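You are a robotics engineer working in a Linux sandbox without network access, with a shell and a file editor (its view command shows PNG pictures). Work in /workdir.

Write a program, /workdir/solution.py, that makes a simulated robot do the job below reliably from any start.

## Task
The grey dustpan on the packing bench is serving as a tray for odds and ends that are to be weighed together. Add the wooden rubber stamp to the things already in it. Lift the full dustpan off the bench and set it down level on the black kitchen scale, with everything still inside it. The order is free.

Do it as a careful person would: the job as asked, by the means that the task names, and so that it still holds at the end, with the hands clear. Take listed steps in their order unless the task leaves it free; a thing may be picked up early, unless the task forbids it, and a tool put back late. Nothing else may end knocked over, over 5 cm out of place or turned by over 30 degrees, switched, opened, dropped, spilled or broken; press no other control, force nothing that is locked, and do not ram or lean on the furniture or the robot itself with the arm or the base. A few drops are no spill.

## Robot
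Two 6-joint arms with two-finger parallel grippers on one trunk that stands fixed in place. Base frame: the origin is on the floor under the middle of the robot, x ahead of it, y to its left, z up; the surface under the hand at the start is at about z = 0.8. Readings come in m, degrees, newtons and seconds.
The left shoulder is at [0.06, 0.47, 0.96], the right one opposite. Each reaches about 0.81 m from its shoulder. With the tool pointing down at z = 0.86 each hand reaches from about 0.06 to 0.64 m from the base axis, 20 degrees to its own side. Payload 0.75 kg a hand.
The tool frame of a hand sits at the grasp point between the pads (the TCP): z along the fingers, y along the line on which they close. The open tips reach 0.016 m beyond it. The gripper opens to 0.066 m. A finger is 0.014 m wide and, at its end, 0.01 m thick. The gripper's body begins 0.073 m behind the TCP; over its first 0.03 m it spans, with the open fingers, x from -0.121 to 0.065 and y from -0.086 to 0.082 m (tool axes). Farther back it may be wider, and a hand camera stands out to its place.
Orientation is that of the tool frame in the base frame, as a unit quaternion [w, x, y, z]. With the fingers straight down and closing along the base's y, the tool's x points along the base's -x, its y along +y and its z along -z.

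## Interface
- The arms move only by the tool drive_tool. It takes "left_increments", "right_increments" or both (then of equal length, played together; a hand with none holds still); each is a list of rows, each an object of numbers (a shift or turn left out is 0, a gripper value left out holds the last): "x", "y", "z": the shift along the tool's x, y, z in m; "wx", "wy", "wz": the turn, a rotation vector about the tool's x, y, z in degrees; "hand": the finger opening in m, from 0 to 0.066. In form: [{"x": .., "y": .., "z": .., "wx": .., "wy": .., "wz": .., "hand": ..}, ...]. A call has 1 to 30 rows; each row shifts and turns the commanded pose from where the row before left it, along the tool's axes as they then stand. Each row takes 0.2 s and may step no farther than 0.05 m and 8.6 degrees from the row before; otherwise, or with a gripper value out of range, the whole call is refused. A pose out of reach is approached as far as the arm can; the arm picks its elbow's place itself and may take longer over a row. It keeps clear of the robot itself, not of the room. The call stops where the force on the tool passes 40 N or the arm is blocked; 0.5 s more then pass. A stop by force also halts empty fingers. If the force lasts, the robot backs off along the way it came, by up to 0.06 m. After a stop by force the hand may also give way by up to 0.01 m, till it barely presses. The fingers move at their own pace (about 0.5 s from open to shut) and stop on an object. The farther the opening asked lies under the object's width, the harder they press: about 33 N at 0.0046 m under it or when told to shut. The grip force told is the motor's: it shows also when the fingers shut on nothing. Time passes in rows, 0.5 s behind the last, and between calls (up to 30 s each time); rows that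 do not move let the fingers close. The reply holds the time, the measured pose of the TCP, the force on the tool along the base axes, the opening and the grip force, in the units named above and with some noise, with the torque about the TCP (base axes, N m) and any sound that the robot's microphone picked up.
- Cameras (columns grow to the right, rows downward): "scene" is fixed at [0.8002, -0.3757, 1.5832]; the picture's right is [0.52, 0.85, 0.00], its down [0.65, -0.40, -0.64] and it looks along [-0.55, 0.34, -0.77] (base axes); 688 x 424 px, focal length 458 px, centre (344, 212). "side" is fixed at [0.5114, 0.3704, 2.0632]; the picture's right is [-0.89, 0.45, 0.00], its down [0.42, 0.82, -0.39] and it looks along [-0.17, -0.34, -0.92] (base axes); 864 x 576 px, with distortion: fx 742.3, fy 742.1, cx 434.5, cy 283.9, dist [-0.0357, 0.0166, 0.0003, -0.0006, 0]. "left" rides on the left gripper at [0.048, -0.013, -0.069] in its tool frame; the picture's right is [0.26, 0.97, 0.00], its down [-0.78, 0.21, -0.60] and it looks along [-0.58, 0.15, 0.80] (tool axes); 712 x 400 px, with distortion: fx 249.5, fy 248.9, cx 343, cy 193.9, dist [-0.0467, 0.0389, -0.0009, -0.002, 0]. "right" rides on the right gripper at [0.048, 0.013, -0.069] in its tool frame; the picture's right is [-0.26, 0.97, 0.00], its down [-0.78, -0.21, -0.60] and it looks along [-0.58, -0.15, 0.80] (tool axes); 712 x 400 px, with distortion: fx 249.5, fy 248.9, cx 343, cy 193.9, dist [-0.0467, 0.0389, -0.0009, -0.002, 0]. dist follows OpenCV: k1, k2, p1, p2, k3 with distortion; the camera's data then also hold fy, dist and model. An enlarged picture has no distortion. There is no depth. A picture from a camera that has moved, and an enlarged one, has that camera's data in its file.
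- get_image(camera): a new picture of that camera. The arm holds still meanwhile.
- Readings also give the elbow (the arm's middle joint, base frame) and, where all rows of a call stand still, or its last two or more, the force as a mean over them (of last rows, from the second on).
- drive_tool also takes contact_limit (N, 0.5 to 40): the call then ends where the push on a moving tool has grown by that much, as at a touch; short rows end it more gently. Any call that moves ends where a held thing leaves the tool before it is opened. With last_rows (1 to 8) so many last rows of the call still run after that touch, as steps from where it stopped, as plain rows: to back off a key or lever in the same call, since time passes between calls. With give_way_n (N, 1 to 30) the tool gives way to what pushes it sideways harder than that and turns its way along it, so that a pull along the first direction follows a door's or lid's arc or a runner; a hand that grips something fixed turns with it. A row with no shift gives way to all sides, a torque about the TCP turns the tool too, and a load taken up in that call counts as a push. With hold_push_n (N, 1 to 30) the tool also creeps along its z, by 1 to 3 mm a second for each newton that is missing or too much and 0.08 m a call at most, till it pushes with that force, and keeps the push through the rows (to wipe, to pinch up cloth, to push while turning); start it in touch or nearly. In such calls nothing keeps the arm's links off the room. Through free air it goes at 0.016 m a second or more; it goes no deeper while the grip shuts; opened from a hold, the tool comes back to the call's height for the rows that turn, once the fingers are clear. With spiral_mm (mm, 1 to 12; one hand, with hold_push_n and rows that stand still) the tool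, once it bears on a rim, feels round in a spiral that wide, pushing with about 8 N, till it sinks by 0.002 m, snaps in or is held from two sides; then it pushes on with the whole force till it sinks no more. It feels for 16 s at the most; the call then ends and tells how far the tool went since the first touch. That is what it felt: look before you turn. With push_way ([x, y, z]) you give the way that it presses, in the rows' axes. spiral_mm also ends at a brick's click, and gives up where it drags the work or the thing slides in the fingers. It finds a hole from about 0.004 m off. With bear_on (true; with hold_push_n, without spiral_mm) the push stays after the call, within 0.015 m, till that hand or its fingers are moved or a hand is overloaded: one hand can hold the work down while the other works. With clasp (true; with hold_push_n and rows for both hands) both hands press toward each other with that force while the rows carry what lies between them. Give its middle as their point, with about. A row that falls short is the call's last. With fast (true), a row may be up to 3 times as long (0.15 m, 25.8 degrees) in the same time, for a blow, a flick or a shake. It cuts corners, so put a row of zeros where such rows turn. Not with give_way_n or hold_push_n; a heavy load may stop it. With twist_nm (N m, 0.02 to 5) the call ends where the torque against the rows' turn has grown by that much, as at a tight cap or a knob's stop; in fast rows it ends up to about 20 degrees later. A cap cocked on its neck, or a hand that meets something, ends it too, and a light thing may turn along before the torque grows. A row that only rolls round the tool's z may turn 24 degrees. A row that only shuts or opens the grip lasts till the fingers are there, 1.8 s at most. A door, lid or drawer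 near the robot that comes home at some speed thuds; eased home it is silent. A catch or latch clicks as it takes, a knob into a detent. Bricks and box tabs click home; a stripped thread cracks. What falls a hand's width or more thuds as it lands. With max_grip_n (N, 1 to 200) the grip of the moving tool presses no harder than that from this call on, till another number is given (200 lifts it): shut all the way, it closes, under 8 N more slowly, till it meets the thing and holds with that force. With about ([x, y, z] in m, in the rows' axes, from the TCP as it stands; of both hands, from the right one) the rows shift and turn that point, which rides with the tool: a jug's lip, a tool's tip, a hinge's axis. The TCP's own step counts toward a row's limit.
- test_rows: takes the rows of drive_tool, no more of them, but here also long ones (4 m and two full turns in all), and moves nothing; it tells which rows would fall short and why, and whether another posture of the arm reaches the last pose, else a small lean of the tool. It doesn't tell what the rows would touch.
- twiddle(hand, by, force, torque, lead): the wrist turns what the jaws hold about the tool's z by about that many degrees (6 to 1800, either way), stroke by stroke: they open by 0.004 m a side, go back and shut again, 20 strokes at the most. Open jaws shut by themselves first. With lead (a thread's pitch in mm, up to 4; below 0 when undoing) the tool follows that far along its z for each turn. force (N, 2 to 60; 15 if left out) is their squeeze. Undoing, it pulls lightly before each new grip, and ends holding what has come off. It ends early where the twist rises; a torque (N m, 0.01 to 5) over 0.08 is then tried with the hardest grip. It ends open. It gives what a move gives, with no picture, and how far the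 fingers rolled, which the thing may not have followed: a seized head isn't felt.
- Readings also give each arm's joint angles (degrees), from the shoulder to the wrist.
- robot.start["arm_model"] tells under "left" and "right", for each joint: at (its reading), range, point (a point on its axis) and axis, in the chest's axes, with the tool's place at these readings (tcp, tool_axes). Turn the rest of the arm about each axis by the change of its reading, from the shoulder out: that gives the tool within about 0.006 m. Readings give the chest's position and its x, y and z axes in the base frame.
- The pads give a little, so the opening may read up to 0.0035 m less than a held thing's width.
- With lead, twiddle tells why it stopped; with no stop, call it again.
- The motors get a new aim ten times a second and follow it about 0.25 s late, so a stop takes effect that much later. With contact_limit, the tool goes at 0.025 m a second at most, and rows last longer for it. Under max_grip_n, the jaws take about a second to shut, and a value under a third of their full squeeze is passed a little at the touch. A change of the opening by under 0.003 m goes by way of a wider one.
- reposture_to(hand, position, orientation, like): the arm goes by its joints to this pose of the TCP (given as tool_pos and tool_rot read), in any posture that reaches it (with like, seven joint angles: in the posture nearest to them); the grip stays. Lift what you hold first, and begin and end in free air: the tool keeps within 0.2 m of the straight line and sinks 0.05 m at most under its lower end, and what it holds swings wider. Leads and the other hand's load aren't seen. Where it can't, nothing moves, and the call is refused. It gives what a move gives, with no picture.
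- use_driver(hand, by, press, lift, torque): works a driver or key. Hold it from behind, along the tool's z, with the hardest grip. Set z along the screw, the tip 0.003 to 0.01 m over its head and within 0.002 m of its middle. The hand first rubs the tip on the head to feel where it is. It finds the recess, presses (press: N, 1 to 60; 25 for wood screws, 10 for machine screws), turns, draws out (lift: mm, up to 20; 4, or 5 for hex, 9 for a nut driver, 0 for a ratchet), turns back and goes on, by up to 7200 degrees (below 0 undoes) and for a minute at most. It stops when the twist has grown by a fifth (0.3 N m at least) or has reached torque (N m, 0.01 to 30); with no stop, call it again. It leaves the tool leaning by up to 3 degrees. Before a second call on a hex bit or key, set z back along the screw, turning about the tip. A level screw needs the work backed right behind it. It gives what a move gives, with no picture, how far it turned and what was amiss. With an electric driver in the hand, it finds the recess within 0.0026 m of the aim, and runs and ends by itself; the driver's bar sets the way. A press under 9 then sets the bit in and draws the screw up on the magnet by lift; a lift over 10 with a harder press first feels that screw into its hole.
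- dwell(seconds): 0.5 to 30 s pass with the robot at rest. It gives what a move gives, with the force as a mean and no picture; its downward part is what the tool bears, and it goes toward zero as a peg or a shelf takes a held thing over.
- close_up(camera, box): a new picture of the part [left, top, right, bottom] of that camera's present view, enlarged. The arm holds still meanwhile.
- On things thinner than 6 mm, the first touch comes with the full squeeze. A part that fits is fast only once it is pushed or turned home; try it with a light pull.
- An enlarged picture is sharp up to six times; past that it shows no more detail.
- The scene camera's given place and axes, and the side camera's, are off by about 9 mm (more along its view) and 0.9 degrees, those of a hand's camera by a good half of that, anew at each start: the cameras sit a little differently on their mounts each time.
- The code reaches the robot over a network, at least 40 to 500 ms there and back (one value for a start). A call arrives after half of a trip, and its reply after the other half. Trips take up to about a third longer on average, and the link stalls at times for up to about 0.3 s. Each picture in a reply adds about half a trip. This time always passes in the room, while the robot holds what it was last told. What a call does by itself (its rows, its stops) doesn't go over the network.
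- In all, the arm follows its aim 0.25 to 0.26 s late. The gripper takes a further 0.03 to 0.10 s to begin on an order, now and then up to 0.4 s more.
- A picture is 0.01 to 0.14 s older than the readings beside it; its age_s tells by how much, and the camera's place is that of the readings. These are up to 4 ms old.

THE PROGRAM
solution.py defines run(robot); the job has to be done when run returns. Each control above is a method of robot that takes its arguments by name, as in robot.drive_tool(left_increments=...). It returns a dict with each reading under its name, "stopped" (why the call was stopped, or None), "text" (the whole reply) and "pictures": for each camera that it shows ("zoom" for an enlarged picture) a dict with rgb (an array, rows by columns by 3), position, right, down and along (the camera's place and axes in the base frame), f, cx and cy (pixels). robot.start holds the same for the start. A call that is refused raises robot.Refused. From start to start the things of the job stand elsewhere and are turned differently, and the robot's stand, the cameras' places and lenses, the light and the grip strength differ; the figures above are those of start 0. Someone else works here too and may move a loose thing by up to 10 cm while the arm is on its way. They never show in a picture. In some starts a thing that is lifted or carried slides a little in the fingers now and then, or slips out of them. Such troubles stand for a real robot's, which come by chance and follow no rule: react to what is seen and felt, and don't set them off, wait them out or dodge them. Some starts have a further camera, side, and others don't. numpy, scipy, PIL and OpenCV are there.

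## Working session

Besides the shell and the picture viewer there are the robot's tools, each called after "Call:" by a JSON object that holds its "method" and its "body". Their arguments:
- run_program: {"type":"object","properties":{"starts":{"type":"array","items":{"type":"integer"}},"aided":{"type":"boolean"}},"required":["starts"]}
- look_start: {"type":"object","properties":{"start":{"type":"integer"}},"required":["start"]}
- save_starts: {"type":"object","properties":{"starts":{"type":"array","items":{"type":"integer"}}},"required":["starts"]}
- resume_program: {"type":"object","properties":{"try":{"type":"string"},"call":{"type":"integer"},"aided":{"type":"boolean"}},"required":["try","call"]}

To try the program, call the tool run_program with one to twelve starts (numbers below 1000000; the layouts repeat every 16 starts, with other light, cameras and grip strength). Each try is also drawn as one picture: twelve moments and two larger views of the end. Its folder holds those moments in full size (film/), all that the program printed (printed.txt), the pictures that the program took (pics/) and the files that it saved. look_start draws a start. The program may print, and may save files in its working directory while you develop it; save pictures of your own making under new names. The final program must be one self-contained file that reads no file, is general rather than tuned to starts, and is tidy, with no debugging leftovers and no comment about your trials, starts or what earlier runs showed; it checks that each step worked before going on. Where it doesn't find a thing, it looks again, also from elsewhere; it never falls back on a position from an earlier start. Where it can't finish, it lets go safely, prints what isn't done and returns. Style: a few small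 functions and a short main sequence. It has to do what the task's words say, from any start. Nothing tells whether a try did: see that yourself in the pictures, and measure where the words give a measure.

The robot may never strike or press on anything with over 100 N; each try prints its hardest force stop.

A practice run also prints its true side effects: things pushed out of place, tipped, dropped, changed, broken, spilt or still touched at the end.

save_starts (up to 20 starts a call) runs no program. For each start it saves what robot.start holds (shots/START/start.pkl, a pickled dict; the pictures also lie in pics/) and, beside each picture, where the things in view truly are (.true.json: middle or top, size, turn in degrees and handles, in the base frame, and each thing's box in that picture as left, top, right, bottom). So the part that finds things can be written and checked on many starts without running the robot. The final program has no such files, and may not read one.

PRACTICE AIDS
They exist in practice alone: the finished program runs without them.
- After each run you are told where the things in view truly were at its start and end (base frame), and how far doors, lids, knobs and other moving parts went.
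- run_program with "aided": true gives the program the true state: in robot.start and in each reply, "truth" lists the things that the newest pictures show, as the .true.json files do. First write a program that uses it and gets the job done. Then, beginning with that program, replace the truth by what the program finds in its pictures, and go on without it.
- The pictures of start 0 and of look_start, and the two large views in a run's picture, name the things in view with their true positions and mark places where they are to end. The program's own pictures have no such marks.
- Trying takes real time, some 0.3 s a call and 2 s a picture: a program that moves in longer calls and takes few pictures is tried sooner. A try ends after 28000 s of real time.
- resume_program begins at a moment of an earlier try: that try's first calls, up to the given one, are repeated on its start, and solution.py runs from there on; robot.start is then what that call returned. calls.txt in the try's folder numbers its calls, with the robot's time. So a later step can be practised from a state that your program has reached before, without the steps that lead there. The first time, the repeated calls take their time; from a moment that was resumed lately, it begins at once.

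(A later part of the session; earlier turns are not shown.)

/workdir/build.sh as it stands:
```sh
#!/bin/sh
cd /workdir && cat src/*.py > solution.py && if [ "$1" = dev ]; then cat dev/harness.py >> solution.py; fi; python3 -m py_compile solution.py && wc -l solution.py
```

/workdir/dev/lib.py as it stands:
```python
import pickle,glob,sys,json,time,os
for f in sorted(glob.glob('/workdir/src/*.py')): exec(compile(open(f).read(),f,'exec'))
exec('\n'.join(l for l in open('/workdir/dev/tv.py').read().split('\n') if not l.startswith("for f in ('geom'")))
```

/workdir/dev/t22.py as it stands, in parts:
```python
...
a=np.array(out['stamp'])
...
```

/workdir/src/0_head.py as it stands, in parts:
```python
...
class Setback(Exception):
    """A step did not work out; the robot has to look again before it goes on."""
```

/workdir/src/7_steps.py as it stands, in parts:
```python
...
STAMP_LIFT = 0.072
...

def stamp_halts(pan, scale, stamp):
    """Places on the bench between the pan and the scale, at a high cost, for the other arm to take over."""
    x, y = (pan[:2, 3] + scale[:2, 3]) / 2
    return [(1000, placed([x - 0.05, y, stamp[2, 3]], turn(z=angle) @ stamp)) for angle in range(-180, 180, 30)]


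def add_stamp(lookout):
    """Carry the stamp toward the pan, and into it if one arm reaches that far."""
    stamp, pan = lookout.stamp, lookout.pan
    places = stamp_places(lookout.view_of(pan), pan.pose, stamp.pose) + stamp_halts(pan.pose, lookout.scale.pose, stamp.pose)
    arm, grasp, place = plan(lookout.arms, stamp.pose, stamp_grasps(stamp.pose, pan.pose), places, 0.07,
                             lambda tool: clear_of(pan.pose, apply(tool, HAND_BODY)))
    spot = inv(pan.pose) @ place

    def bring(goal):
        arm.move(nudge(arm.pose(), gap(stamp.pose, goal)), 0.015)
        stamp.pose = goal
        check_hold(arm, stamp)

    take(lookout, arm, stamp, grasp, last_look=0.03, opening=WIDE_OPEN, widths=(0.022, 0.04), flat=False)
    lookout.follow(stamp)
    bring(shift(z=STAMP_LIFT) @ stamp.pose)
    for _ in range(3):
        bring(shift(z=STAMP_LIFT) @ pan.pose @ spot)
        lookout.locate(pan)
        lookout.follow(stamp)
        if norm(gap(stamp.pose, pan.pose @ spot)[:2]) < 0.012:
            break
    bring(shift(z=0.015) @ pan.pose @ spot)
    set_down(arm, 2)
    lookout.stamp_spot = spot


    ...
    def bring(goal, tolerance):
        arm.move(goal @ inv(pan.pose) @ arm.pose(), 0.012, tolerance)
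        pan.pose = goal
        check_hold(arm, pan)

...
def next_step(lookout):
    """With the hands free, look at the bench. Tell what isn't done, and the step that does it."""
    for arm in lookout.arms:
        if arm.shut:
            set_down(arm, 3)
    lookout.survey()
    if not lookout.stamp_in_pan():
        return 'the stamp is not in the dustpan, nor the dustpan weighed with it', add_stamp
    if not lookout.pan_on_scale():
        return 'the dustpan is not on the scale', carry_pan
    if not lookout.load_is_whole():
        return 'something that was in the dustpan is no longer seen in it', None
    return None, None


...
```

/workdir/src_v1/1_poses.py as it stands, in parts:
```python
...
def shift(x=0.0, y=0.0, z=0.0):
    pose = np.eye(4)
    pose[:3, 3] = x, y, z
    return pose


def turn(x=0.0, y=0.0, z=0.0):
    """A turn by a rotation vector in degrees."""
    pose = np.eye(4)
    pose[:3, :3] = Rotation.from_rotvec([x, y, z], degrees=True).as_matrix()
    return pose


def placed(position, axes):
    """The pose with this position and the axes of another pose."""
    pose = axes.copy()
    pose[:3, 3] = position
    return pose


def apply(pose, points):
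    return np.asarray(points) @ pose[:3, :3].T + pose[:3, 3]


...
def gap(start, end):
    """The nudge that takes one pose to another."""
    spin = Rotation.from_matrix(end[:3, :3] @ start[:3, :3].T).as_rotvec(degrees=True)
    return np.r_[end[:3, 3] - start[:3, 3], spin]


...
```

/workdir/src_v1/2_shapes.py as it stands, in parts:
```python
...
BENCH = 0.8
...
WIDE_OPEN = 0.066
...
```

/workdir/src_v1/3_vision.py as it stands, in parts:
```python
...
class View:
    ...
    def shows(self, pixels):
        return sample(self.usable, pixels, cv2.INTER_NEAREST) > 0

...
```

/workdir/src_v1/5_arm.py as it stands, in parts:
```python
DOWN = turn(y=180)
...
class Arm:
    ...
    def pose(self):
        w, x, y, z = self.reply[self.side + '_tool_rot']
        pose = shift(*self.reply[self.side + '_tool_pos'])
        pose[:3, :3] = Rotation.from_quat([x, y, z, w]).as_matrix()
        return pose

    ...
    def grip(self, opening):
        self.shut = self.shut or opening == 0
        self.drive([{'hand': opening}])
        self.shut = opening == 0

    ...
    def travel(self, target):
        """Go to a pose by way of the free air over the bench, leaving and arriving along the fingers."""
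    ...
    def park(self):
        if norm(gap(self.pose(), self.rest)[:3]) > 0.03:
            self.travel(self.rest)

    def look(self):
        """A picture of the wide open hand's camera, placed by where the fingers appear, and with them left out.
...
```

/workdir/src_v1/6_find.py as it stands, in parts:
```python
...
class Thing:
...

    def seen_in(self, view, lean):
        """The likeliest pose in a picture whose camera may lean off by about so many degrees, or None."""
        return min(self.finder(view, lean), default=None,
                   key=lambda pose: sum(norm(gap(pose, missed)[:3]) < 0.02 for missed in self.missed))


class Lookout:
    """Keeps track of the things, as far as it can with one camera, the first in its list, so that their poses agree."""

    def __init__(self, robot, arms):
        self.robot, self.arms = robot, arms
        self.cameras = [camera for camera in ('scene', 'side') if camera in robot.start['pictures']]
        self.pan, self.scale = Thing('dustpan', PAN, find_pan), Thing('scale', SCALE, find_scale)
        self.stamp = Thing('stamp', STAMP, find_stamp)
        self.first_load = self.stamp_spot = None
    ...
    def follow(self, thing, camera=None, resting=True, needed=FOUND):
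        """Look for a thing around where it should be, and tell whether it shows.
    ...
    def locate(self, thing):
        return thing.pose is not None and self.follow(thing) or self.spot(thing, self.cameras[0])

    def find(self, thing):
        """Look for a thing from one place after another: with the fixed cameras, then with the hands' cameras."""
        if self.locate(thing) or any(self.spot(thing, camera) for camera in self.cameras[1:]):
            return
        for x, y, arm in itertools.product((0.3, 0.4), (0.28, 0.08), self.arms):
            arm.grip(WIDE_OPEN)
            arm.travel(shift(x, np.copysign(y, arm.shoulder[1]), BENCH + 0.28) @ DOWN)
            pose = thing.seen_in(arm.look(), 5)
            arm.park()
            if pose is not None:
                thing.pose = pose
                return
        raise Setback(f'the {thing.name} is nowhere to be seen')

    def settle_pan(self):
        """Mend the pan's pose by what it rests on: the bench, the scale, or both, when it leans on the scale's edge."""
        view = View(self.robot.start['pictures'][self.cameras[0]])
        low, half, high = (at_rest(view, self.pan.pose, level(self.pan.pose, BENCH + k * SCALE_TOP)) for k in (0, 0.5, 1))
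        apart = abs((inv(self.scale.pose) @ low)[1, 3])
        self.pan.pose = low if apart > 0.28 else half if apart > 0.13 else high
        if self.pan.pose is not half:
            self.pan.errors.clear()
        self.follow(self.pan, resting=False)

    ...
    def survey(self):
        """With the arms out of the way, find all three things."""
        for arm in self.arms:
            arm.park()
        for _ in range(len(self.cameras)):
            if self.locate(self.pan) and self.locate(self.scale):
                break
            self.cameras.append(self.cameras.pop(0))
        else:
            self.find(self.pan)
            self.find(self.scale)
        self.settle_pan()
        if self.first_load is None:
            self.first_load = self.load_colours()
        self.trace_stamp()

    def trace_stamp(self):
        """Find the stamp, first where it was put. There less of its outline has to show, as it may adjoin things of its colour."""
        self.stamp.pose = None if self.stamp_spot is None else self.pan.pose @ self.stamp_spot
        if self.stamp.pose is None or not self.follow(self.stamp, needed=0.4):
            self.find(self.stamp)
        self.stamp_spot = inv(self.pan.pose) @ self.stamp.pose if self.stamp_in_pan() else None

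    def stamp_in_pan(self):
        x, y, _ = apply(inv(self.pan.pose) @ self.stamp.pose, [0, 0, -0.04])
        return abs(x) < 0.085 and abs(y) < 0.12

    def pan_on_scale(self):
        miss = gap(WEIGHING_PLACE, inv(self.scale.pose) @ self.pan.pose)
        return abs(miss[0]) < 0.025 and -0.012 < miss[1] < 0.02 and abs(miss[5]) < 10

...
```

```bash
cd /workdir; python3 - <<'EOF'
import re
p='src/6_find.py'; s=open(p).read()
old=s[s.index("    def seen_in(self, view, lean):"):s.index("class Lookout:")]
new='''    def misses(self, pose):
        return sum(norm(gap(pose, missed)[:3]) < 0.02 for missed in self.missed)

    def seen_in(self, view, lean):
        """The likeliest pose in a picture whose camera may lean off by about so many degrees, or None."""
        return min((pose for pose in self.finder(view, lean) if self.misses(pose) < 3), key=self.misses, default=None)


'''
s=s.replace(old,new)
old=s[s.index("    def find(self, thing):"):s.index("    def settle_pan(self):")]
new='''    def find(self, thing):
        """Look for a thing from one place after another, with the fixed cameras and then the hands'; tell whether it shows."""
        if self.locate(thing) or any(self.spot(thing, camera) for camera in self.cameras[1:]):
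            return True
        for x, y, arm in itertools.product((0.3, 0.4), (0.28, 0.08), self.arms):
            arm.grip(WIDE_OPEN)
            arm.travel(shift(x, np.copysign(y, arm.shoulder[1]), BENCH + 0.28) @ DOWN)
            thing.pose = thing.seen_in(arm.look(), 5)
            arm.park()
            if thing.pose is not None:
                return True
        return False

'''
s=s.replace(old,new)
s=s.replace('''            self.find(self.pan)
            self.find(self.scale)
''','''            for thing in (self.pan, self.scale):
                if not self.find(thing):
                    raise Setback(f'the {thing.name} is nowhere to be seen')
''')
s=s.replace('''        if self.stamp.pose is None or not self.follow(self.stamp, needed=0.4):
            self.find(self.stamp)
        self.stamp_spot = inv(self.pan.pose) @ self.stamp.pose if self.stamp_in_pan() else None
''','''        if self.stamp.pose is not None and self.follow(self.stamp, needed=0.4) or self.find(self.stamp):
            self.stamp_spot = inv(self.pan.pose) @ self.stamp.pose if self.stamp_in_pan() else None
''')
s=s.replace('"""With the arms out of the way, find all three things."""','"""With the arms out of the way, find all three things. A stamp that doesn\'t show is left without a pose."""')
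open(p,'w').write(s)

p='src/7_steps.py'; s=open(p).read()
s=s.replace('''    if not lookout.stamp_in_pan():
        return 'the stamp is not in the dustpan, nor the dustpan weighed with it', add_stamp
    if not lookout.pan_on_scale():
        return 'the dustpan is not on the scale', carry_pan
''','''    if lookout.stamp.pose is not None and not lookout.stamp_in_pan():
        return 'the stamp is not in the dustpan, nor the dustpan weighed with it', add_stamp
    if not lookout.pan_on_scale():
        return 'the dustpan is not on the scale', carry_pan
    if lookout.stamp.pose is None:
        return 'the stamp is nowhere to be seen, and may not be in the dustpan', None
''')
old=s[s.index("def stamp_halts("):s.index("def add_stamp(")]
new='''def stamp_halts(scale, stamp):
    """Places on the bench beside the scale, at a high cost, for the other arm to take over."""
    spot = apply(scale, [-0.04, 0.22, stamp[2, 3] - BENCH])
    return [(1000, placed(spot, turn(z=angle) @ stamp)) for angle in range(-180, 180, 30)]


'''
s=s.replace(old,new)
s=s.replace("stamp_halts(pan.pose, lookout.scale.pose, stamp.pose)","stamp_halts(lookout.scale.pose, stamp.pose)")
s=s.replace("    bring(shift(z=STAMP_LIFT) @ stamp.pose)\n","    bring(shift(z=STAMP_LIFT + pan.pose[2, 3] - BENCH) @ stamp.pose)\n")
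open(p,'w').write(s)
EOF
diff -r src_v1 src; ./build.sh dev; ls runs | tail; python3 dev/sm.py 026
```

```text
diff -r src_v1/0_head.py src/0_head.py
11a12
> from scipy import ndimage
diff -r src_v1/6_find.py src/6_find.py
90a91,93
>     def misses(self, pose):
>         return sum(norm(gap(pose, missed)[:3]) < 0.02 for missed in self.missed)
> 
93,94c96
<         return min(self.finder(view, lean), default=None,
<                    key=lambda pose: sum(norm(gap(pose, missed)[:3]) < 0.02 for missed in self.missed))
---
>         return min((pose for pose in self.finder(view, lean) if self.misses(pose) < 3), key=self.misses, default=None)
153c155
<         """Look for a thing from one place after another: with the fixed cameras, then with the hands' cameras."""
---
>         """Look for a thing from one place after another, with the fixed cameras and then the hands'; tell whether it shows."""
155c157
<             return
---
>             return True
159c161
<             pose = thing.seen_in(arm.look(), 5)
---
>             thing.pose = thing.seen_in(arm.look(), 5)
161,164c163,165
<             if pose is not None:
<                 thing.pose = pose
<                 return
<         raise Setback(f'the {thing.name} is nowhere to be seen')
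---
>             if thing.pose is not None:
>                 return True
>         return False
186c187
<         """With the arms out of the way, find all three things."""
---
>         """With the arms out of the way, find all three things. A stamp that doesn't show is left without a pose."""
194,195c195,197
<             self.find(self.pan)
<             self.find(self.scale)
---
>             for thing in (self.pan, self.scale):
>                 if not self.find(thing):
>                     raise Setback(f'the {thing.name} is nowhere to be seen')
204,206c206,207
<         if self.stamp.pose is None or not self.follow(self.stamp, needed=0.4):
<             self.find(self.stamp)
<         self.stamp_spot = inv(self.pan.pose) @ self.stamp.pose if self.stamp_in_pan() else None
---
>         if self.stamp.pose is not None and self.follow(self.stamp, needed=0.4) or self.find(self.stamp):
>             self.stamp_spot = inv(self.pan.pose) @ self.stamp.pose if self.stamp_in_pan() else None
diff -r src_v1/7_steps.py src/7_steps.py
88,92c88,93
<     colours = np.log(cv2.medianBlur(sample_colours(view, apply(pan, floor)).astype(np.uint8), 7) + 12.0)
<     warm, light = colours[..., 0] - colours[..., 2], colours.mean(axis=2)
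<     taken = (np.abs(warm - np.median(warm)) > 0.2) | (cv2.morphologyEx(light, cv2.MORPH_TOPHAT, np.ones((19, 19))) > 0.25)
<     free = 1 - cv2.morphologyEx(taken.astype(np.uint8), cv2.MORPH_OPEN, np.ones((4, 4)))
<     return floor, cell * cv2.distanceTransform(np.pad(free, 1), cv2.DIST_L2, 5)[1:-1, 1:-1]
---
>     colours = np.log(sample_colours(view, apply(pan, floor)) + 12)
>     warm, light = cv2.blur(colours[..., 0] - colours[..., 2], (2, 2)), cv2.medianBlur(colours.mean(axis=2), 5)
>     coloured = np.abs(warm - np.median(warm)) > 0.2
>     bright = cv2.morphologyEx(light, cv2.MORPH_TOPHAT, np.ones((19, 19))) > 0.25
>     free = ~(ndimage.binary_fill_holes(coloured) | ndimage.binary_opening(bright, np.ones((4, 4))))
>     return floor, cell * ndimage.distance_transform_edt(np.pad(free, 1))[1:-1, 1:-1]
111,114c112,115
< def stamp_halts(pan, scale, stamp):
<     """Places on the bench between the pan and the scale, at a high cost, for the other arm to take over."""
<     x, y = (pan[:2, 3] + scale[:2, 3]) / 2
<     return [(1000, placed([x - 0.05, y, stamp[2, 3]], turn(z=angle) @ stamp)) for angle in range(-180, 180, 30)]
---
> def stamp_halts(scale, stamp):
>     """Places on the bench beside the scale, at a high cost, for the other arm to take over."""
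>     spot = apply(scale, [-0.04, 0.22, stamp[2, 3] - BENCH])
>     return [(1000, placed(spot, turn(z=angle) @ stamp)) for angle in range(-180, 180, 30)]
120c121
<     places = stamp_places(lookout.view_of(pan), pan.pose, stamp.pose) + stamp_halts(pan.pose, lookout.scale.pose, stamp.pose)
---
>     places = stamp_places(lookout.view_of(pan), pan.pose, stamp.pose) + stamp_halts(lookout.scale.pose, stamp.pose)
132c133
<     bring(shift(z=STAMP_LIFT) @ stamp.pose)
---
>     bring(shift(z=STAMP_LIFT + pan.pose[2, 3] - BENCH) @ stamp.pose)
192c193
<     if not lookout.stamp_in_pan():
---
>     if lookout.stamp.pose is not None and not lookout.stamp_in_pan():
195a197,198
>     if lookout.stamp.pose is None:
>         return 'the stamp is nowhere to be seen, and may not be in the dustpan', None
1051 solution.py
025_start1004
025_start1005
025_start1006
025_start1007
025_start1008
025_start1009
025_start1010
025_start1011
026_start1000
026_start1011
026_start1000 [ 91 124.0] RL pan0.71 scale0.79 stamp0.45 stampH0.60 panH0.73  tilt 1
     [ 91 124.0] PRINT Not done: the dustpan is not on the scale.
026_start1011 [123 243.8] L pan0.67 scale0.60 stamp0.16 stampH0.21 side tilt 0 ('37', 30)
     [ 83 157.2] PRINT  the stamp is nowhere to be seen.
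     [123 243.8] PRINT  the stamp is nowhere to be seen.
     [123 243.8] PRINT Not done: the stamp is not in the dustpan, nor the dustpan weighed with it.
```

```bash
cd /workdir; ls runs/026_start1000 runs/025_start1000; cat dev/harness.py | head -120; cut -c1-220 runs/026_start1000/log.txt | tail -60
```

```text
runs/025_start1000:
calls.txt
film
film.png
pics
printed.txt
solution.py

runs/026_start1000:
calls.txt
film
film.png
fits.pkl
log.txt
moves.pkl
pics
printed.txt
solution.py


# ================================================================ DEV HARNESS
import pickle as _pk, time as _time, builtins as _bi, traceback as _tb
np.set_printoptions(precision=3, suppress=True, linewidth=220)
_LOG = None
_FITS = []
_S = dict(truth=[], pic=None, t=0.0, calls=0)
def log(*a):
    _bi.print(f"[{_S['calls']:3d} {_S['t']:5.1f}]", *a, file=_LOG, flush=True)
def _name(shape):
    return {id(PAN): 'pan', id(SCALE): 'scale', id(STAMP): 'stamp', id(CONTROLS): 'display'}.get(id(shape), 'other')
def _fmt(p):
    if p is None: return 'None'
    return '(%.0f %.0f %.0f | %.1f %.1f %.1f)' % (*(p[:3, 3] * 1e3), *gap(np.eye(4), p)[3:])
def _truth(kind):
    nm = {'pan': 'dustpan', 'scale': 'kitchen scale', 'stamp': 'rubber stamp'}.get(kind)
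    out = ''
    for t in _S['truth']:
        if t['name'] == nm:
            if 'top' in t: out += ' top%s' % t['top']
            else: out += ' yaw %s tilt %s z%s' % (t.get('yaw'), t.get('tilt'), t.get('foot_top_z')) + (' h%s' % t['handles'][0] if 'handles' in t else ' c%s' % t.get('centre'))
    return out and ' TRUE' + out
_search = search
def search(view, shape, guesses, spread, *a, **k):
    t = _time.process_time(); pose, q = _search(view, shape, guesses, spread, *a, **k)
    n = _name(shape)
    d = '' if pose is None or len(guesses) > 12 or not len(guesses) else ' d%s' % np.round(gap(guesses[0], pose) * [1e3, 1e3, 1e3, 1, 1, 1], 0).astype(int)
    log(f"  fit {n} {getattr(view,'tag','')} q={q:.2f} {_fmt(pose) if n != 'other' else ''}{d} {_time.process_time() - t:.1f}s{_truth(n)}")
    if n != 'other' or q < 0.6:
        _FITS.append(dict(shape=n, call=_S['calls'], tag=getattr(view, 'tag', ''), jpg=cv2.imencode('.png', view.rgb)[1], usable=cv2.imencode('.png', view.usable)[1], pose=view.pose, focal=view.focal, centre=view.centre,
                          guess=guesses[0] if len(guesses) else None, spread=np.array(spread), fit=pose, q=q, truth=_S['truth']))
    return pose, q
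_vinit = View.__init__
def _vi(self, picture):
    _vinit(self, picture); self.tag = _S['pic']
View.__init__ = _vi
class _Robot:
    def __init__(s, r): s._r = r; s.start = r.start; s.Refused = r.Refused
    def __getattr__(s, n):
        f = getattr(s._r, n)
        def call(**k):
            r = f(**k); _S['calls'] += 1
            _S['t'] = r.get('clock', _S['t'])
            if r.get('pictures'): _S['truth'] = r.get('truth', []); _S['pic'] = k.get('camera')
            if r['stopped']: log('STOPPED', r['stopped'])
            return r
        return call
def _wrap(cls, name, after):
    f = getattr(cls, name)
    def g(self, *a, **k):
        c = _S['calls']; p = self.pose()
        r = f(self, *a, **k); after(self, p, _S['calls'] - c, *a); return r
    setattr(cls, name, g)
def _st(a): return f"w={a.opening():.4f} g={a.reply[a.side+'_gripper_force']} F={a.reply[a.side+'_force']}"
_wrap(Arm, 'move', lambda a, p, n, t, *r: log(f"{a.side} move {_fmt(t @ DOWN)} n={n} miss={np.round(gap(t, a.pose()) * [1e3,1e3,1e3,1,1,1],1)} {_st(a)}"))
_wrap(Arm, 'grip', lambda a, p, n, w: log(f"{a.side} grip {w} moved={np.round(gap(p, a.pose()) * [1e3,1e3,1e3,1,1,1],1)} {_st(a)}"))
_wrap(Arm, 'touch_down', lambda a, p, n, *r: log(f"{a.side} touch moved={np.round(gap(p, a.pose()) * [1e3,1e3,1e3,1,1,1],1)} {_st(a)} {a.reply['text'][:0]}"))
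_CMD = {}
_JL = []
_drive = Arm.drive
def _dr(self, rows, **k):
    c = _CMD.setdefault(self.side, self.pose())
    q0 = np.array(self.reply[self.side + '_joint angles'])[self.chain.used]; t0 = self.reply['clock']
    for r in rows: c = c @ shift(r.get('x', 0), r.get('y', 0), r.get('z', 0)) @ turn(r.get('wx', 0), r.get('wy', 0), r.get('wz', 0))
    _CMD[self.side] = c
    try: _drive(self, rows, **k)
    finally:
        q = np.array(self.reply[self.side + '_joint angles'])[self.chain.used]
        _JL.append(dict(side=self.side, call=_S['calls'], cmd=c, pose=self.pose(), q=q, q0=q0, t0=t0, t=self.reply['clock'], n=len(rows), k=k, F=self.reply[self.side + '_force'], text=self.reply['text'], w=self.opening()))
    if 'hold_push_n' in k and _S['truth']:
        self.robot.get_image(camera='scene'); log('   after touch', _truth('stamp' if self.opening() > 0.026 else 'pan'))
Arm.drive = _dr
_glide = Arm.glide
def _gl(self, target, *a, **k):
    _glide(self, target, *a, **k); _JL[-1]['target'] = target
Arm.glide = _gl
_plan = plan
def plan(arms, pose, *a, **k):
    t = _time.process_time(); r = _plan(arms, pose, *a, **k)
    log(f"plan {r[0].side} tool {_fmt(pose @ r[1] @ DOWN)} -> {_fmt(r[2] @ r[1] @ DOWN)} place {_fmt(r[2])} {_time.process_time() - t:.1f}s"); return r
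_lc = Lookout.load_colours
def _lcw(self):
    r = _lc(self); log('load', (r * 1e4).round()); return r
Lookout.load_colours = _lcw
def print(*a):
    log('PRINT', *a); _bi.print(*a)
_run = run
def run(robot):
    global _LOG
    _LOG = open('log.txt', 'w'); _S['truth'] = robot.start.get('truth', [])
    try: _run(_Robot(robot))
    except Exception: log(_tb.format_exc()); raise
    finally: _pk.dump(_FITS, open('fits.pkl', 'wb')); _pk.dump((_JL, {k: v for k, v in robot.start.items() if k != 'pictures'}), open('moves.pkl', 'wb'))
[ 46  70.3]   fit pan scene q=0.78 (407 125 781 | -1.0 2.0 0.4) d[1 0 1 0 0 0] 0.4s TRUE top[0.4, 0.137, 0.805] yaw 0.0 tilt 0 z[0.8, 0.864] h[0.243, 0.137, 0.849]
[ 46  70.3]   fit pan scene q=0.78 (406 125 780 | -0.8 2.1 0.4) d[0 0 0 0 0 0] 0.1s TRUE top[0.4, 0.137, 0.805] yaw 0.0 tilt 0 z[0.8, 0.864] h[0.243, 0.137, 0.849]
[ 47  70.3]   fit scale scene q=0.81 (388 -311 792 | -0.6 -1.6 0.2) d[0 0 0 0 0 0] 0.3s TRUE yaw 0.0 tilt 0 z[0.8, 0.824] c[0.375, -0.3, 0.812]
[ 47  70.3]   fit scale scene q=0.81 (388 -311 792 | -0.5 -1.6 0.1) d[0 0 0 0 0 0] 0.2s TRUE yaw 0.0 tilt 0 z[0.8, 0.824] c[0.375, -0.3, 0.812]
[ 48  70.3]   fit pan scene q=0.78 (406 125 780 | -1.0 2.1 0.4) d[-10   2 -20  -1   2   0] 0.3s TRUE top[0.4, 0.137, 0.805] yaw 0.0 tilt 0 z[0.8, 0.864] h[0.243, 0.137, 0.849]
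[ 49  70.3]   fit stamp scene q=0.74 (381 101 826 | -2.7 -2.6 78.7) d[-1  0 -1 -1 -2  1] 0.3s TRUE yaw 79.0 tilt 0 z[0.803, 0.882] h[0.385, 0.112, 0.864]
[ 49  70.3]   fit stamp scene q=0.74 (382 101 827 | -2.3 -2.3 78.5) d[ 0  0  0  0 -1  0] 0.2s TRUE yaw 79.0 tilt 0 z[0.803, 0.882] h[0.385, 0.112, 0.864]
[ 49  70.3] plan left tool (335 162 828 | -11.7 -11.8 -89.0) -> (311 33 828 | -11.8 -11.8 -89.3) place (392 -7 800 | 0.0 0.0 0.1) 0.0s
[ 50  73.8] left grip 0.066 moved=[-1.9  1.  -1.3 -0.3  0.   0.3] w=0.0660 g=0.1 F=[0.4, -0.8, -0.1]
[ 51  73.8]   fit other left q=0.89  d[ 0  0 -3  0  1 -1] 0.3s
[ 52  78.1] left move (334 198 963 | -11.7 -11.8 -89.0) n=1 miss=[ 0.2  3.6  0.8  0.3 -0.1  0.5] w=0.0660 g=0.0 F=[-10.9, 9.1, -4.6]
[ 53  78.1]   fit other left q=0.90  d[ 0  1 -3  1  1 -1] 0.3s
[ 53  78.1]   fit pan left q=0.80 (407 131 799 | 0.7 -4.0 -2.1) d[-9  8 -1  1 -4 -3] 0.4s TRUE top[0.4, 0.137, 0.805] yaw 0.0 tilt 0 z[0.8, 0.864] h[0.243, 0.137, 0.849]
[ 54  78.1]   fit pan scene q=0.77 (405 124 777 | -2.3 2.5 0.8) d[-1 -1 -2 -1  0  0] 0.3s TRUE top[0.4, 0.137, 0.805] yaw 0.0 tilt 0 z[0.8, 0.864] h[0.243, 0.137, 0.849]
[ 54  78.1]   fit pan scene q=0.77 (406 124 779 | -1.4 2.2 0.5) d[ 0 -1 -1  0  0  0] 0.2s TRUE top[0.4, 0.137, 0.805] yaw 0.0 tilt 0 z[0.8, 0.864] h[0.243, 0.137, 0.849]
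[ 55  81.1] left move (319 200 923 | -8.4 -14.3 -92.1) n=1 miss=[ 1.3 -3.1  3.5 -0.3  0.3 -0.3] w=0.0660 g=0.0 F=[1.6, -0.1, 7.1]
[ 56  81.1]   fit other left q=0.91  d[ 0  1 -2  2  0  0] 0.3s
[ 56  81.1]   fit pan left q=0.77 (404 129 801 | -0.1 -3.4 -2.2) d[-3 -2  2 -1  1  0] 0.4s TRUE top[0.4, 0.137, 0.805] yaw 0.0 tilt 0 z[0.8, 0.864] h[0.243, 0.137, 0.849]
[ 57  83.2] left move (319 193 901 | -9.4 -14.4 -92.1) n=1 miss=[ 0.9  0.2  0.7  0.2 -0.4 -0. ] w=0.0660 g=0.0 F=[2.3, -1.1, 6.4]
[ 58  83.2]   fit other left q=0.90  d[ 0  1 -2  1  0  0] 0.3s
[ 58  83.2]   fit pan left q=0.73 (402 128 801 | -0.5 -3.9 -2.1) d[-2 -1  0  0  0  0] 0.4s TRUE top[0.4, 0.137, 0.805] yaw 0.0 tilt 0 z[0.8, 0.864] h[0.243, 0.137, 0.849]
[ 59  85.2] left grip 0.024 moved=[-1.  -0.3 -1.3 -0.3 -0.1 -0.1] w=0.0243 g=0.0 F=[1.9, -1.5, 5.5]
[ 61  88.4] left move (321 171 823 | -9.4 -15.1 -92.0) n=2 miss=[ 2.4 -0.1  8.2 -0.4 -0.4 -0.2] w=0.0245 g=0.2 F=[-1.8, 3.2, 5.9]
[ 62  89.4] left grip 0 moved=[-2.4 -0.4 -0.1  0.3  0.2 -0.3] w=0.0028 g=33.1 F=[-1.1, 4.9, 6.5]
[ 63  89.4]   fit pan scene q=0.72 (415 127 785 | -0.7 1.0 1.7) d[ 9  3  6  0 -1  1] 0.4s TRUE top[0.407, 0.139, 0.806] yaw 1.0 tilt 1 z[0.798, 0.867] h[0.249, 0.135, 0.848]
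[ 63  89.4]   fit pan scene q=0.72 (413 127 781 | -0.8 1.8 1.7) d[7 3 1 0 0 1] 0.1s TRUE top[0.407, 0.139, 0.806] yaw 1.0 tilt 1 z[0.798, 0.867] h[0.249, 0.135, 0.848]
[ 65  93.0] left move (321 171 886 | -9.4 -15.3 -92.4) n=2 miss=[0.8 0.  0.9 0.3 0.2 0.3] w=0.0027 g=32.9 F=[1.5, -2.1, -12.7]
[ 66  93.0]   fit pan scene q=0.71 (412 127 838 | -2.0 1.9 2.2) d[ 0 -1  4 -1  0  0] 0.3s TRUE top[0.406, 0.139, 0.863] yaw 2.0 tilt 1 z[0.854, 0.924] h[0.249, 0.134, 0.906]
[ 66  93.0]   fit pan scene q=0.71 (411 127 837 | -1.3 2.2 2.0) d[ 0 -1  3  0  0  0] 0.1s TRUE top[0.406, 0.139, 0.863] yaw 2.0 tilt 1 z[0.854, 0.924] h[0.249, 0.134, 0.906]
[ 67  93.0]   fit scale scene q=0.81 (388 -311 791 | -0.6 -1.6 0.2) d[0 0 0 0 0 0] 0.4s TRUE yaw 0.0 tilt 0 z[0.8, 0.824] c[0.375, -0.3, 0.812]
[ 67  93.0]   fit scale scene q=0.81 (388 -311 792 | -0.6 -1.6 0.2) d[0 0 0 0 0 0] 0.2s TRUE yaw 0.0 tilt 0 z[0.8, 0.824] c[0.375, -0.3, 0.812]
[ 69  96.8] left move (312 128 885 | -9.0 -14.6 -92.8) n=2 miss=[ 0.3 -0.5  0.6  0.   0.   0. ] w=0.0027 g=32.9 F=[-9.6, 12.7, -4.1]
[ 70  96.8]   fit pan scene q=0.71 (402 83 834 | -0.6 2.0 1.4) d[ 1  2 -1  0  0  0] 0.3s TRUE top[0.397, 0.096, 0.859] yaw 1.0 tilt 0 z[0.853, 0.919] h[0.24, 0.092, 0.902]
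[ 70  96.8]   fit pan scene q=0.71 (403 83 835 | -0.8 1.9 1.5) d[1 2 0 0 0 0] 0.2s TRUE top[0.397, 0.096, 0.859] yaw 1.0 tilt 0 z[0.853, 0.919] h[0.24, 0.092, 0.902]
[ 71  96.8]   fit scale scene q=0.81 (388 -311 791 | -0.6 -1.6 0.2) d[0 0 0 0 0 0] 0.4s TRUE yaw 0.0 tilt 0 z[0.8, 0.824] c[0.375, -0.3, 0.812]
[ 71  96.8]   fit scale scene q=0.81 (388 -311 791 | -0.5 -1.6 0.2) d[0 0 0 0 0 0] 0.2s TRUE yaw 0.0 tilt 0 z[0.8, 0.824] c[0.375, -0.3, 0.812]
[ 72  99.7] left move (303 85 885 | -9.4 -14.5 -93.3) n=1 miss=[ 0.6 -0.  -0.8  0.1 -0.1  0.1] w=0.0027 g=33.0 F=[-8.9, 14.4, -3.5]
[ 73  99.7]   fit pan scene q=0.73 (393 40 833 | -0.5 2.2 0.7) d[ 1  1 -2  0  0  0] 0.4s TRUE top[0.388, 0.053, 0.858] yaw 1.0 tilt 0 z[0.853, 0.917] h[0.231, 0.051, 0.902]
[ 73  99.7]   fit pan scene q=0.73 (393 40 834 | -0.8 2.1 0.8) d[ 1  1 -1  0  0  0] 0.1s TRUE top[0.388, 0.053, 0.858] yaw 1.0 tilt 0 z[0.853, 0.917] h[0.231, 0.051, 0.902]
[ 74  99.7]   fit scale scene q=0.81 (388 -311 792 | -0.6 -1.6 0.2) d[0 0 0 0 0 0] 0.3s TRUE yaw 0.0 tilt 0 z[0.8, 0.824] c[0.375, -0.3, 0.812]
[ 74  99.7]   fit scale scene q=0.81 (388 -311 791 | -0.5 -1.6 0.2) d[0 0 0 0 0 0] 0.2s TRUE yaw 0.0 tilt 0 z[0.8, 0.824] c[0.375, -0.3, 0.812]
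[ 75 102.6] left move (293 42 885 | -9.3 -14.5 -93.8) n=1 miss=[0.5 0.5 0.3 0.1 0.2 0. ] w=0.0027 g=32.8 F=[-9.1, 16.7, -4.2]
[ 76 102.6]   fit pan scene q=0.74 (384 -3 838 | 0.9 2.0 -0.4) d[ 2  2  3  2  0 -1] 0.3s TRUE top[0.377, 0.01, 0.859] yaw 0.0 tilt 0 z[0.854, 0.918] h[0.221, 0.01, 0.903]
[ 76 102.6]   fit pan scene q=0.74 (383 -3 836 | -0.7 2.2 0.2) d[1 2 1 0 0 0] 0.2s TRUE top[0.377, 0.01, 0.859] yaw 0.0 tilt 0 z[0.854, 0.918] h[0.221, 0.01, 0.903]
[ 77 102.6]   fit scale scene q=0.81 (388 -311 791 | -0.6 -1.6 0.2) d[0 0 0 0 0 0] 0.4s TRUE yaw 0.0 tilt 0 z[0.8, 0.824] c[0.375, -0.3, 0.812]
[ 77 102.6]   fit scale scene q=0.81 (388 -311 791 | -0.5 -1.6 0.2) d[0 0 0 0 0 0] 0.2s TRUE yaw 0.0 tilt 0 z[0.8, 0.824] c[0.375, -0.3, 0.812]
[ 79 106.3] left move (291 38 841 | -9.6 -14.6 -93.8) n=2 miss=[-0.2 -0.6 -0.8 -0.1 -0.2  0.1] w=0.0027 g=32.7 F=[1.6, -3.1, 3.1]
[ 81 110.9]    after touch  TRUE top[0.377, 0.004, 0.806] yaw 0.0 tilt 1 z[0.798, 0.866] h[0.22, 0.003, 0.848]
[ 83 115.6]    after touch  TRUE top[0.377, 0.004, 0.806] yaw 0.0 tilt 1 z[0.798, 0.866] h[0.22, 0.003, 0.848]
[ 83 115.6] left touch moved=[ 0.3 -2.1 -9.3 -0.7 -0.3 -0.1] w=0.0027 g=33.1 F=[-0.9, 2.4, 6.8] 
[ 84 116.8] left grip 0.027700000000000002 moved=[-0.5 -0.2  0.  -0.2  0.1 -0.4] w=0.0278 g=0.1 F=[-1.4, 2.9, 3.6]
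[ 87 124.0] left move (240 470 1130 | 0.0 -30.0 0.0) n=1 miss=[-2.3  5.3 -2.2 -2.1 -0.1 -0.2] w=0.0278 g=0.0 F=[3.5, -0.8, -7.5]
[ 88 124.0]   fit pan scene q=0.81 (383 -10 779 | -0.7 2.1 0.6) d[ 1 -1 -1  0  0  0] 0.4s TRUE top[0.377, 0.004, 0.805] yaw 0.0 tilt 0 z[0.8, 0.864] h[0.22, 0.003, 0.849]
[ 88 124.0]   fit pan scene q=0.81 (383 -10 779 | -0.9 2.0 0.6) d[ 1 -1  0  0  0  0] 0.2s TRUE top[0.377, 0.004, 0.805] yaw 0.0 tilt 0 z[0.8, 0.864] h[0.22, 0.003, 0.849]
[ 89 124.0]   fit scale scene q=0.80 (388 -311 791 | -0.5 -1.6 0.2) d[0 0 0 0 0 0] 0.4s TRUE yaw 0.0 tilt 0 z[0.8, 0.824] c[0.375, -0.3, 0.812]
[ 89 124.0]   fit scale scene q=0.80 (388 -311 791 | -0.5 -1.6 0.1) d[0 0 0 0 0 0] 0.2s TRUE yaw 0.0 tilt 0 z[0.8, 0.824] c[0.375, -0.3, 0.812]
[ 90 124.0]   fit pan scene q=0.81 (384 -10 781 | -0.4 1.8 0.5) d[ -9  -1 -19   0   2   0] 0.4s TRUE top[0.377, 0.004, 0.805] yaw 0.0 tilt 0 z[0.8, 0.864] h[0.22, 0.003, 0.849]
[ 91 124.0]   fit stamp scene q=0.73 (352 -39 816 | -3.0 -3.1 76.1) d[ -6  -2 -12   0  -2  -2] 0.3s TRUE yaw 77.0 tilt 1 z[0.803, 0.882] h[0.362, -0.022, 0.865]
[ 91 124.0]   fit stamp scene q=0.73 (358 -38 826 | -2.3 -2.6 75.7) d[ 0 -1 -2  0 -1 -3] 0.2s TRUE yaw 77.0 tilt 1 z[0.803, 0.882] h[0.362, -0.022, 0.865]
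[ 91 124.0] PRINT Not done: the dustpan is not on the scale.
```

View /workdir/runs/025_start1000/film.png

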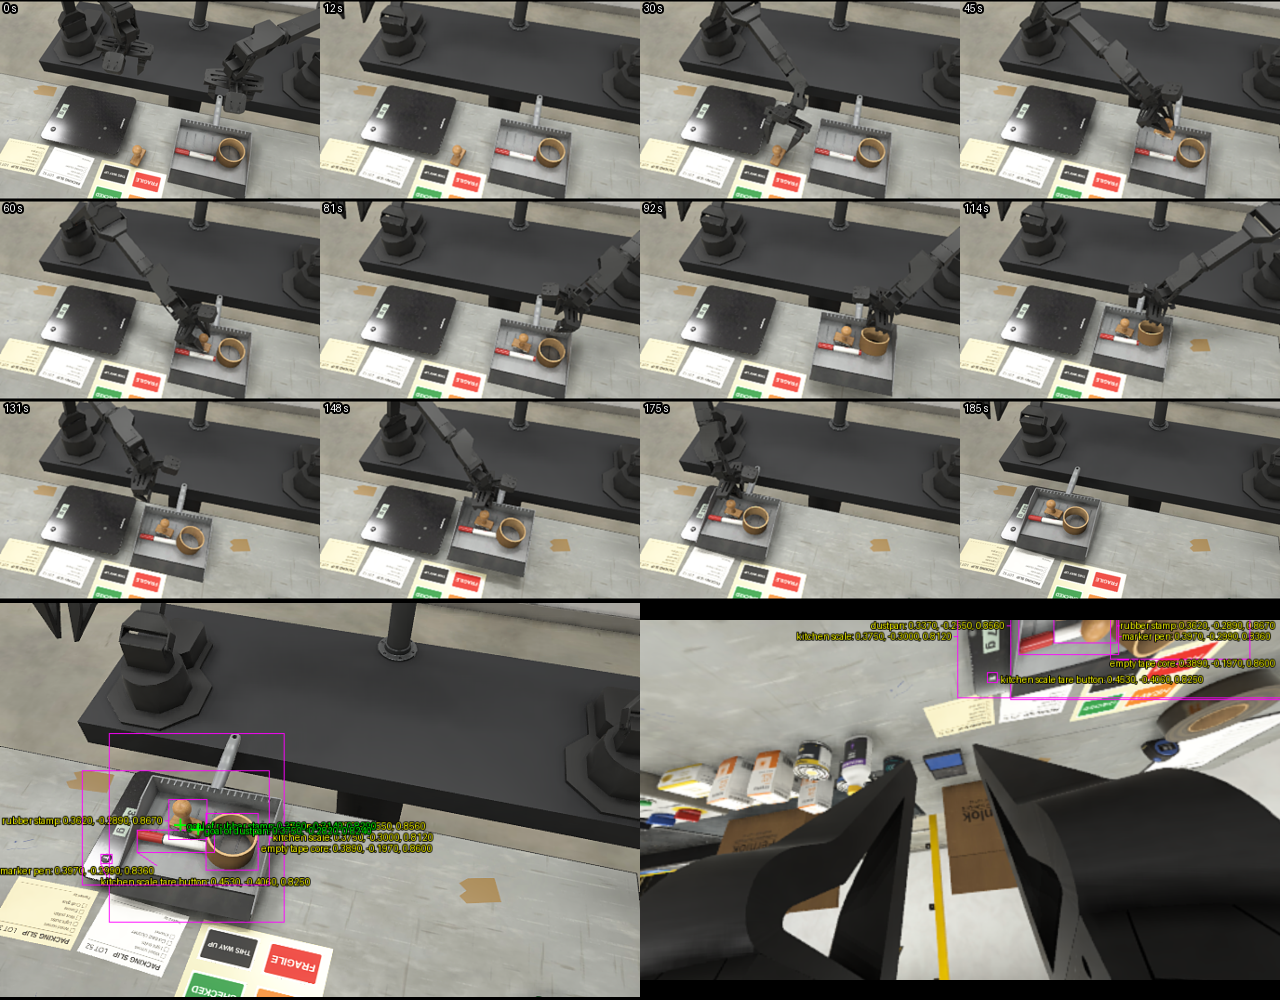

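```bash
cd /workdir; cut -c1-200 runs/025_start1000/calls.txt | sed -n '85,150p'; ls runs/025_start1000/pics | tail -40 | tr '\n' ' '
```

```text
85 127.0 s drive_tool
86 127.1 s get_image
87 131.4 s drive_tool
88 131.5 s get_image
89 132.5 s close_up
90 134.7 s drive_tool
91 135.6 s drive_tool
92 135.7 s get_image
93 137.7 s drive_tool
94 137.8 s get_image
95 139.7 s drive_tool
96 142.2 s drive_tool
97 143.0 s drive_tool
98 144.0 s drive_tool
99 144.1 s close_up
100 146.3 s drive_tool
101 147.5 s drive_tool
102 147.6 s close_up
103 148.3 s close_up
104 150.4 s drive_tool
105 150.5 s close_up
106 151.5 s close_up
107 153.5 s drive_tool
108 153.7 s close_up
109 154.3 s close_up
110 156.4 s drive_tool
111 156.5 s close_up
112 158.5 s drive_tool
113 158.6 s close_up
114 160.6 s drive_tool
115 160.7 s close_up
116 162.8 s drive_tool
117 163.0 s close_up
118 164.6 s drive_tool
119 165.4 s drive_tool
120 170.0 s drive_tool
121 174.6 s drive_tool
122 175.6 s drive_tool
123 177.4 s drive_tool
124 178.9 s drive_tool
125 182.5 s drive_tool
126 182.6 s close_up
127 183.4 s close_up
128 183.6 s close_up
129 184.2 s close_up
130 185.0 s close_up
107_right.json 107_right.png 108_zoom.json 108_zoom.png 111_right.json 111_right.png 113_right.json 113_right.png 119_zoom.json 119_zoom.png 123_zoom.json 123_zoom.png 124_zoom.json 124_zoom.png 126_zoom.json 126_zoom.png 127_zoom.json 127_zoom.png 129_zoom.json 129_zoom.png 130_zoom.json 130_zoom.png 133_zoom.json 133_zoom.png 135_zoom.json 135_zoom.png 137_zoom.json 137_zoom.png 139_zoom.json 139_zoom.png 150_zoom.json 150_zoom.png 151_zoom.json 151_zoom.png 152_zoom.json 152_zoom.png 153_zoom.json 153_zoom.png 155_zoom.json 155_zoom.png 
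```

```bash
cd /workdir; ls runs/026_start1000/pics | grep png | tr '\n' ' '; cat dev/fv.py | head -30; python3 dev/fv.py 026_start1000 54 58 63 66 76 88
```

```text
000_left.png 000_right.png 000_scene.png 000_side.png 004_zoom.png 005_zoom.png 006_zoom.png 007_zoom.png 008_zoom.png 010_zoom.png 011_zoom.png 012_zoom.png 013_zoom.png 016_right.png 020_right.png 021_zoom.png 023_right.png 026_right.png 032_zoom.png 038_zoom.png 039_zoom.png 041_zoom.png 042_zoom.png 048_scene.png 050_scene.png 056_zoom.png 057_zoom.png 058_zoom.png 059_zoom.png 061_left.png 064_left.png 065_zoom.png 067_left.png 070_left.png 076_zoom.png 079_zoom.png 080_zoom.png 084_zoom.png 085_zoom.png 088_zoom.png 089_zoom.png 091_zoom.png 092_zoom.png 097_scene.png 099_scene.png 105_zoom.png 106_zoom.png 107_zoom.png 108_zoom.png exec(open('/workdir/dev/lib.py').read())
SH=dict(pan=PAN,scale=SCALE,stamp=STAMP,display=CONTROLS)
def fitview(f):
    v=View.__new__(View); v.rgb=cv2.imdecode(f['jpg'],1); v.usable=cv2.imdecode(f['usable'],0); v.pose=f['pose']; v.focal=f['focal']; v.centre=f['centre']; v.channels=colour_channels(v.rgb); return v
if __name__=='__main__':
    F=load(f'/workdir/runs/{sys.argv[1]}/fits.pkl'); calls=[int(c) for c in sys.argv[2:]]
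    ims=[]
    for c in calls:
        f=[f for f in F if f['call']==c][-1]; v=fitview(f)
        im=draw(v,[(SH.get(f['shape'],FINGERS),f['fit'])]); im[v.usable==0]=im[v.usable==0]//2+np.array([60,0,0],np.uint8)
        cv2.putText(im,f"{c} {f['shape']} {f['q']:.2f}",(5,25),0,0.8,(0,255,255),2); ims.append(im)
    n=2 if len(ims)<=4 else 3
    mont(ims,'/workdir/pics/a.png',cols=n,w=1424//n,h=800//n)
```

View /workdir/pics/a.png

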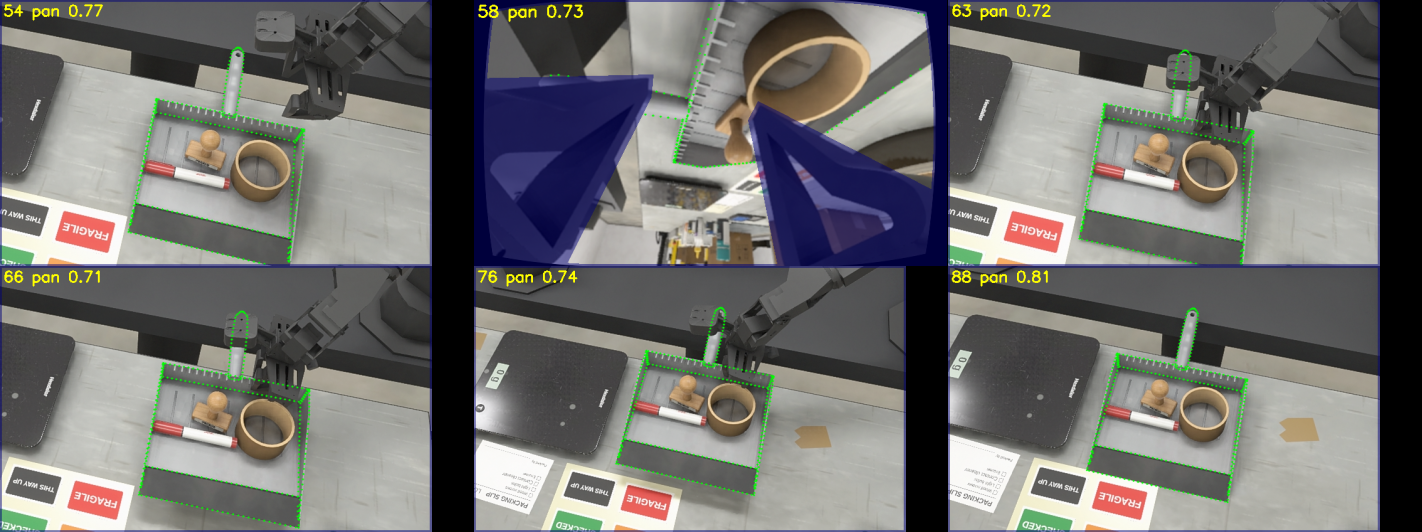

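```bash
cd /workdir; cut -c1-100 runs/025_start1000/calls.txt | sed -n '46,84p' | tr '\n' ';'; echo; ls runs/025_start1000/pics | grep png | tr '\n' ' '
```

```text
46 76.0 s drive_tool;47 76.0 s get_image;48 77.0 s close_up;49 79.0 s drive_tool;50 79.1 s get_image;51 81.2 s drive_tool;52 81.3 s get_image;53 83.3 s drive_tool;54 85.7 s drive_tool;55 86.5 s drive_tool;56 87.5 s drive_tool;57 87.6 s close_up;58 89.8 s drive_tool;59 90.8 s drive_tool;60 91.0 s close_up;61 91.6 s close_up;62 93.7 s drive_tool;63 94.8 s drive_tool;64 94.9 s close_up;65 95.7 s close_up;66 97.7 s drive_tool;67 97.8 s close_up;68 98.6 s close_up;69 100.8 s drive_tool;70 100.9 s close_up;71 101.7 s close_up;72 103.8 s drive_tool;73 104.7 s drive_tool;74 109.3 s drive_tool;75 113.9 s drive_tool;76 114.9 s drive_tool;77 116.7 s drive_tool;78 118.5 s drive_tool;79 122.3 s drive_tool;80 123.2 s drive_tool;81 123.3 s close_up;82 124.0 s close_up;83 124.8 s close_up;84 125.3 s close_up;
000_left.png 000_right.png 000_scene.png 000_side.png 004_zoom.png 005_zoom.png 006_zoom.png 007_zoom.png 008_zoom.png 010_zoom.png 011_zoom.png 012_zoom.png 013_zoom.png 016_right.png 020_right.png 021_zoom.png 023_right.png 026_right.png 030_zoom.png 037_zoom.png 038_zoom.png 050_zoom.png 051_zoom.png 052_zoom.png 053_zoom.png 055_left.png 058_left.png 059_zoom.png 061_left.png 064_left.png 070_zoom.png 073_zoom.png 074_zoom.png 078_zoom.png 079_zoom.png 082_zoom.png 083_zoom.png 085_zoom.png 086_zoom.png 099_zoom.png 100_zoom.png 101_zoom.png 102_zoom.png 104_right.png 107_right.png 108_zoom.png 111_right.png 113_right.png 119_zoom.png 123_zoom.png 124_zoom.png 126_zoom.png 127_zoom.png 129_zoom.png 130_zoom.png 133_zoom.png 135_zoom.png 137_zoom.png 139_zoom.png 150_zoom.png 151_zoom.png 152_zoom.png 153_zoom.png 155_zoom.png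 
```

```bash
cd /workdir; python3 - <<'EOF'
import cv2, numpy as np
ims=[]
for n in ['059_zoom','064_left','070_zoom','073_zoom','082_zoom','099_zoom']:
    im=cv2.imread(f'runs/025_start1000/pics/{n}.png'); h,w=im.shape[:2]
    s=min(600/w,380/h); im=cv2.resize(im,None,fx=s,fy=s); c=np.zeros((380,600,3),np.uint8); c[:im.shape[0],:im.shape[1]]=im
    cv2.putText(c,n,(5,20),0,0.7,(0,255,255),2); ims.append(c)
cv2.imwrite('pics/a.png',np.vstack([np.hstack(ims[:3]),np.hstack(ims[3:])]))
EOF
```

```text
(no output)
```

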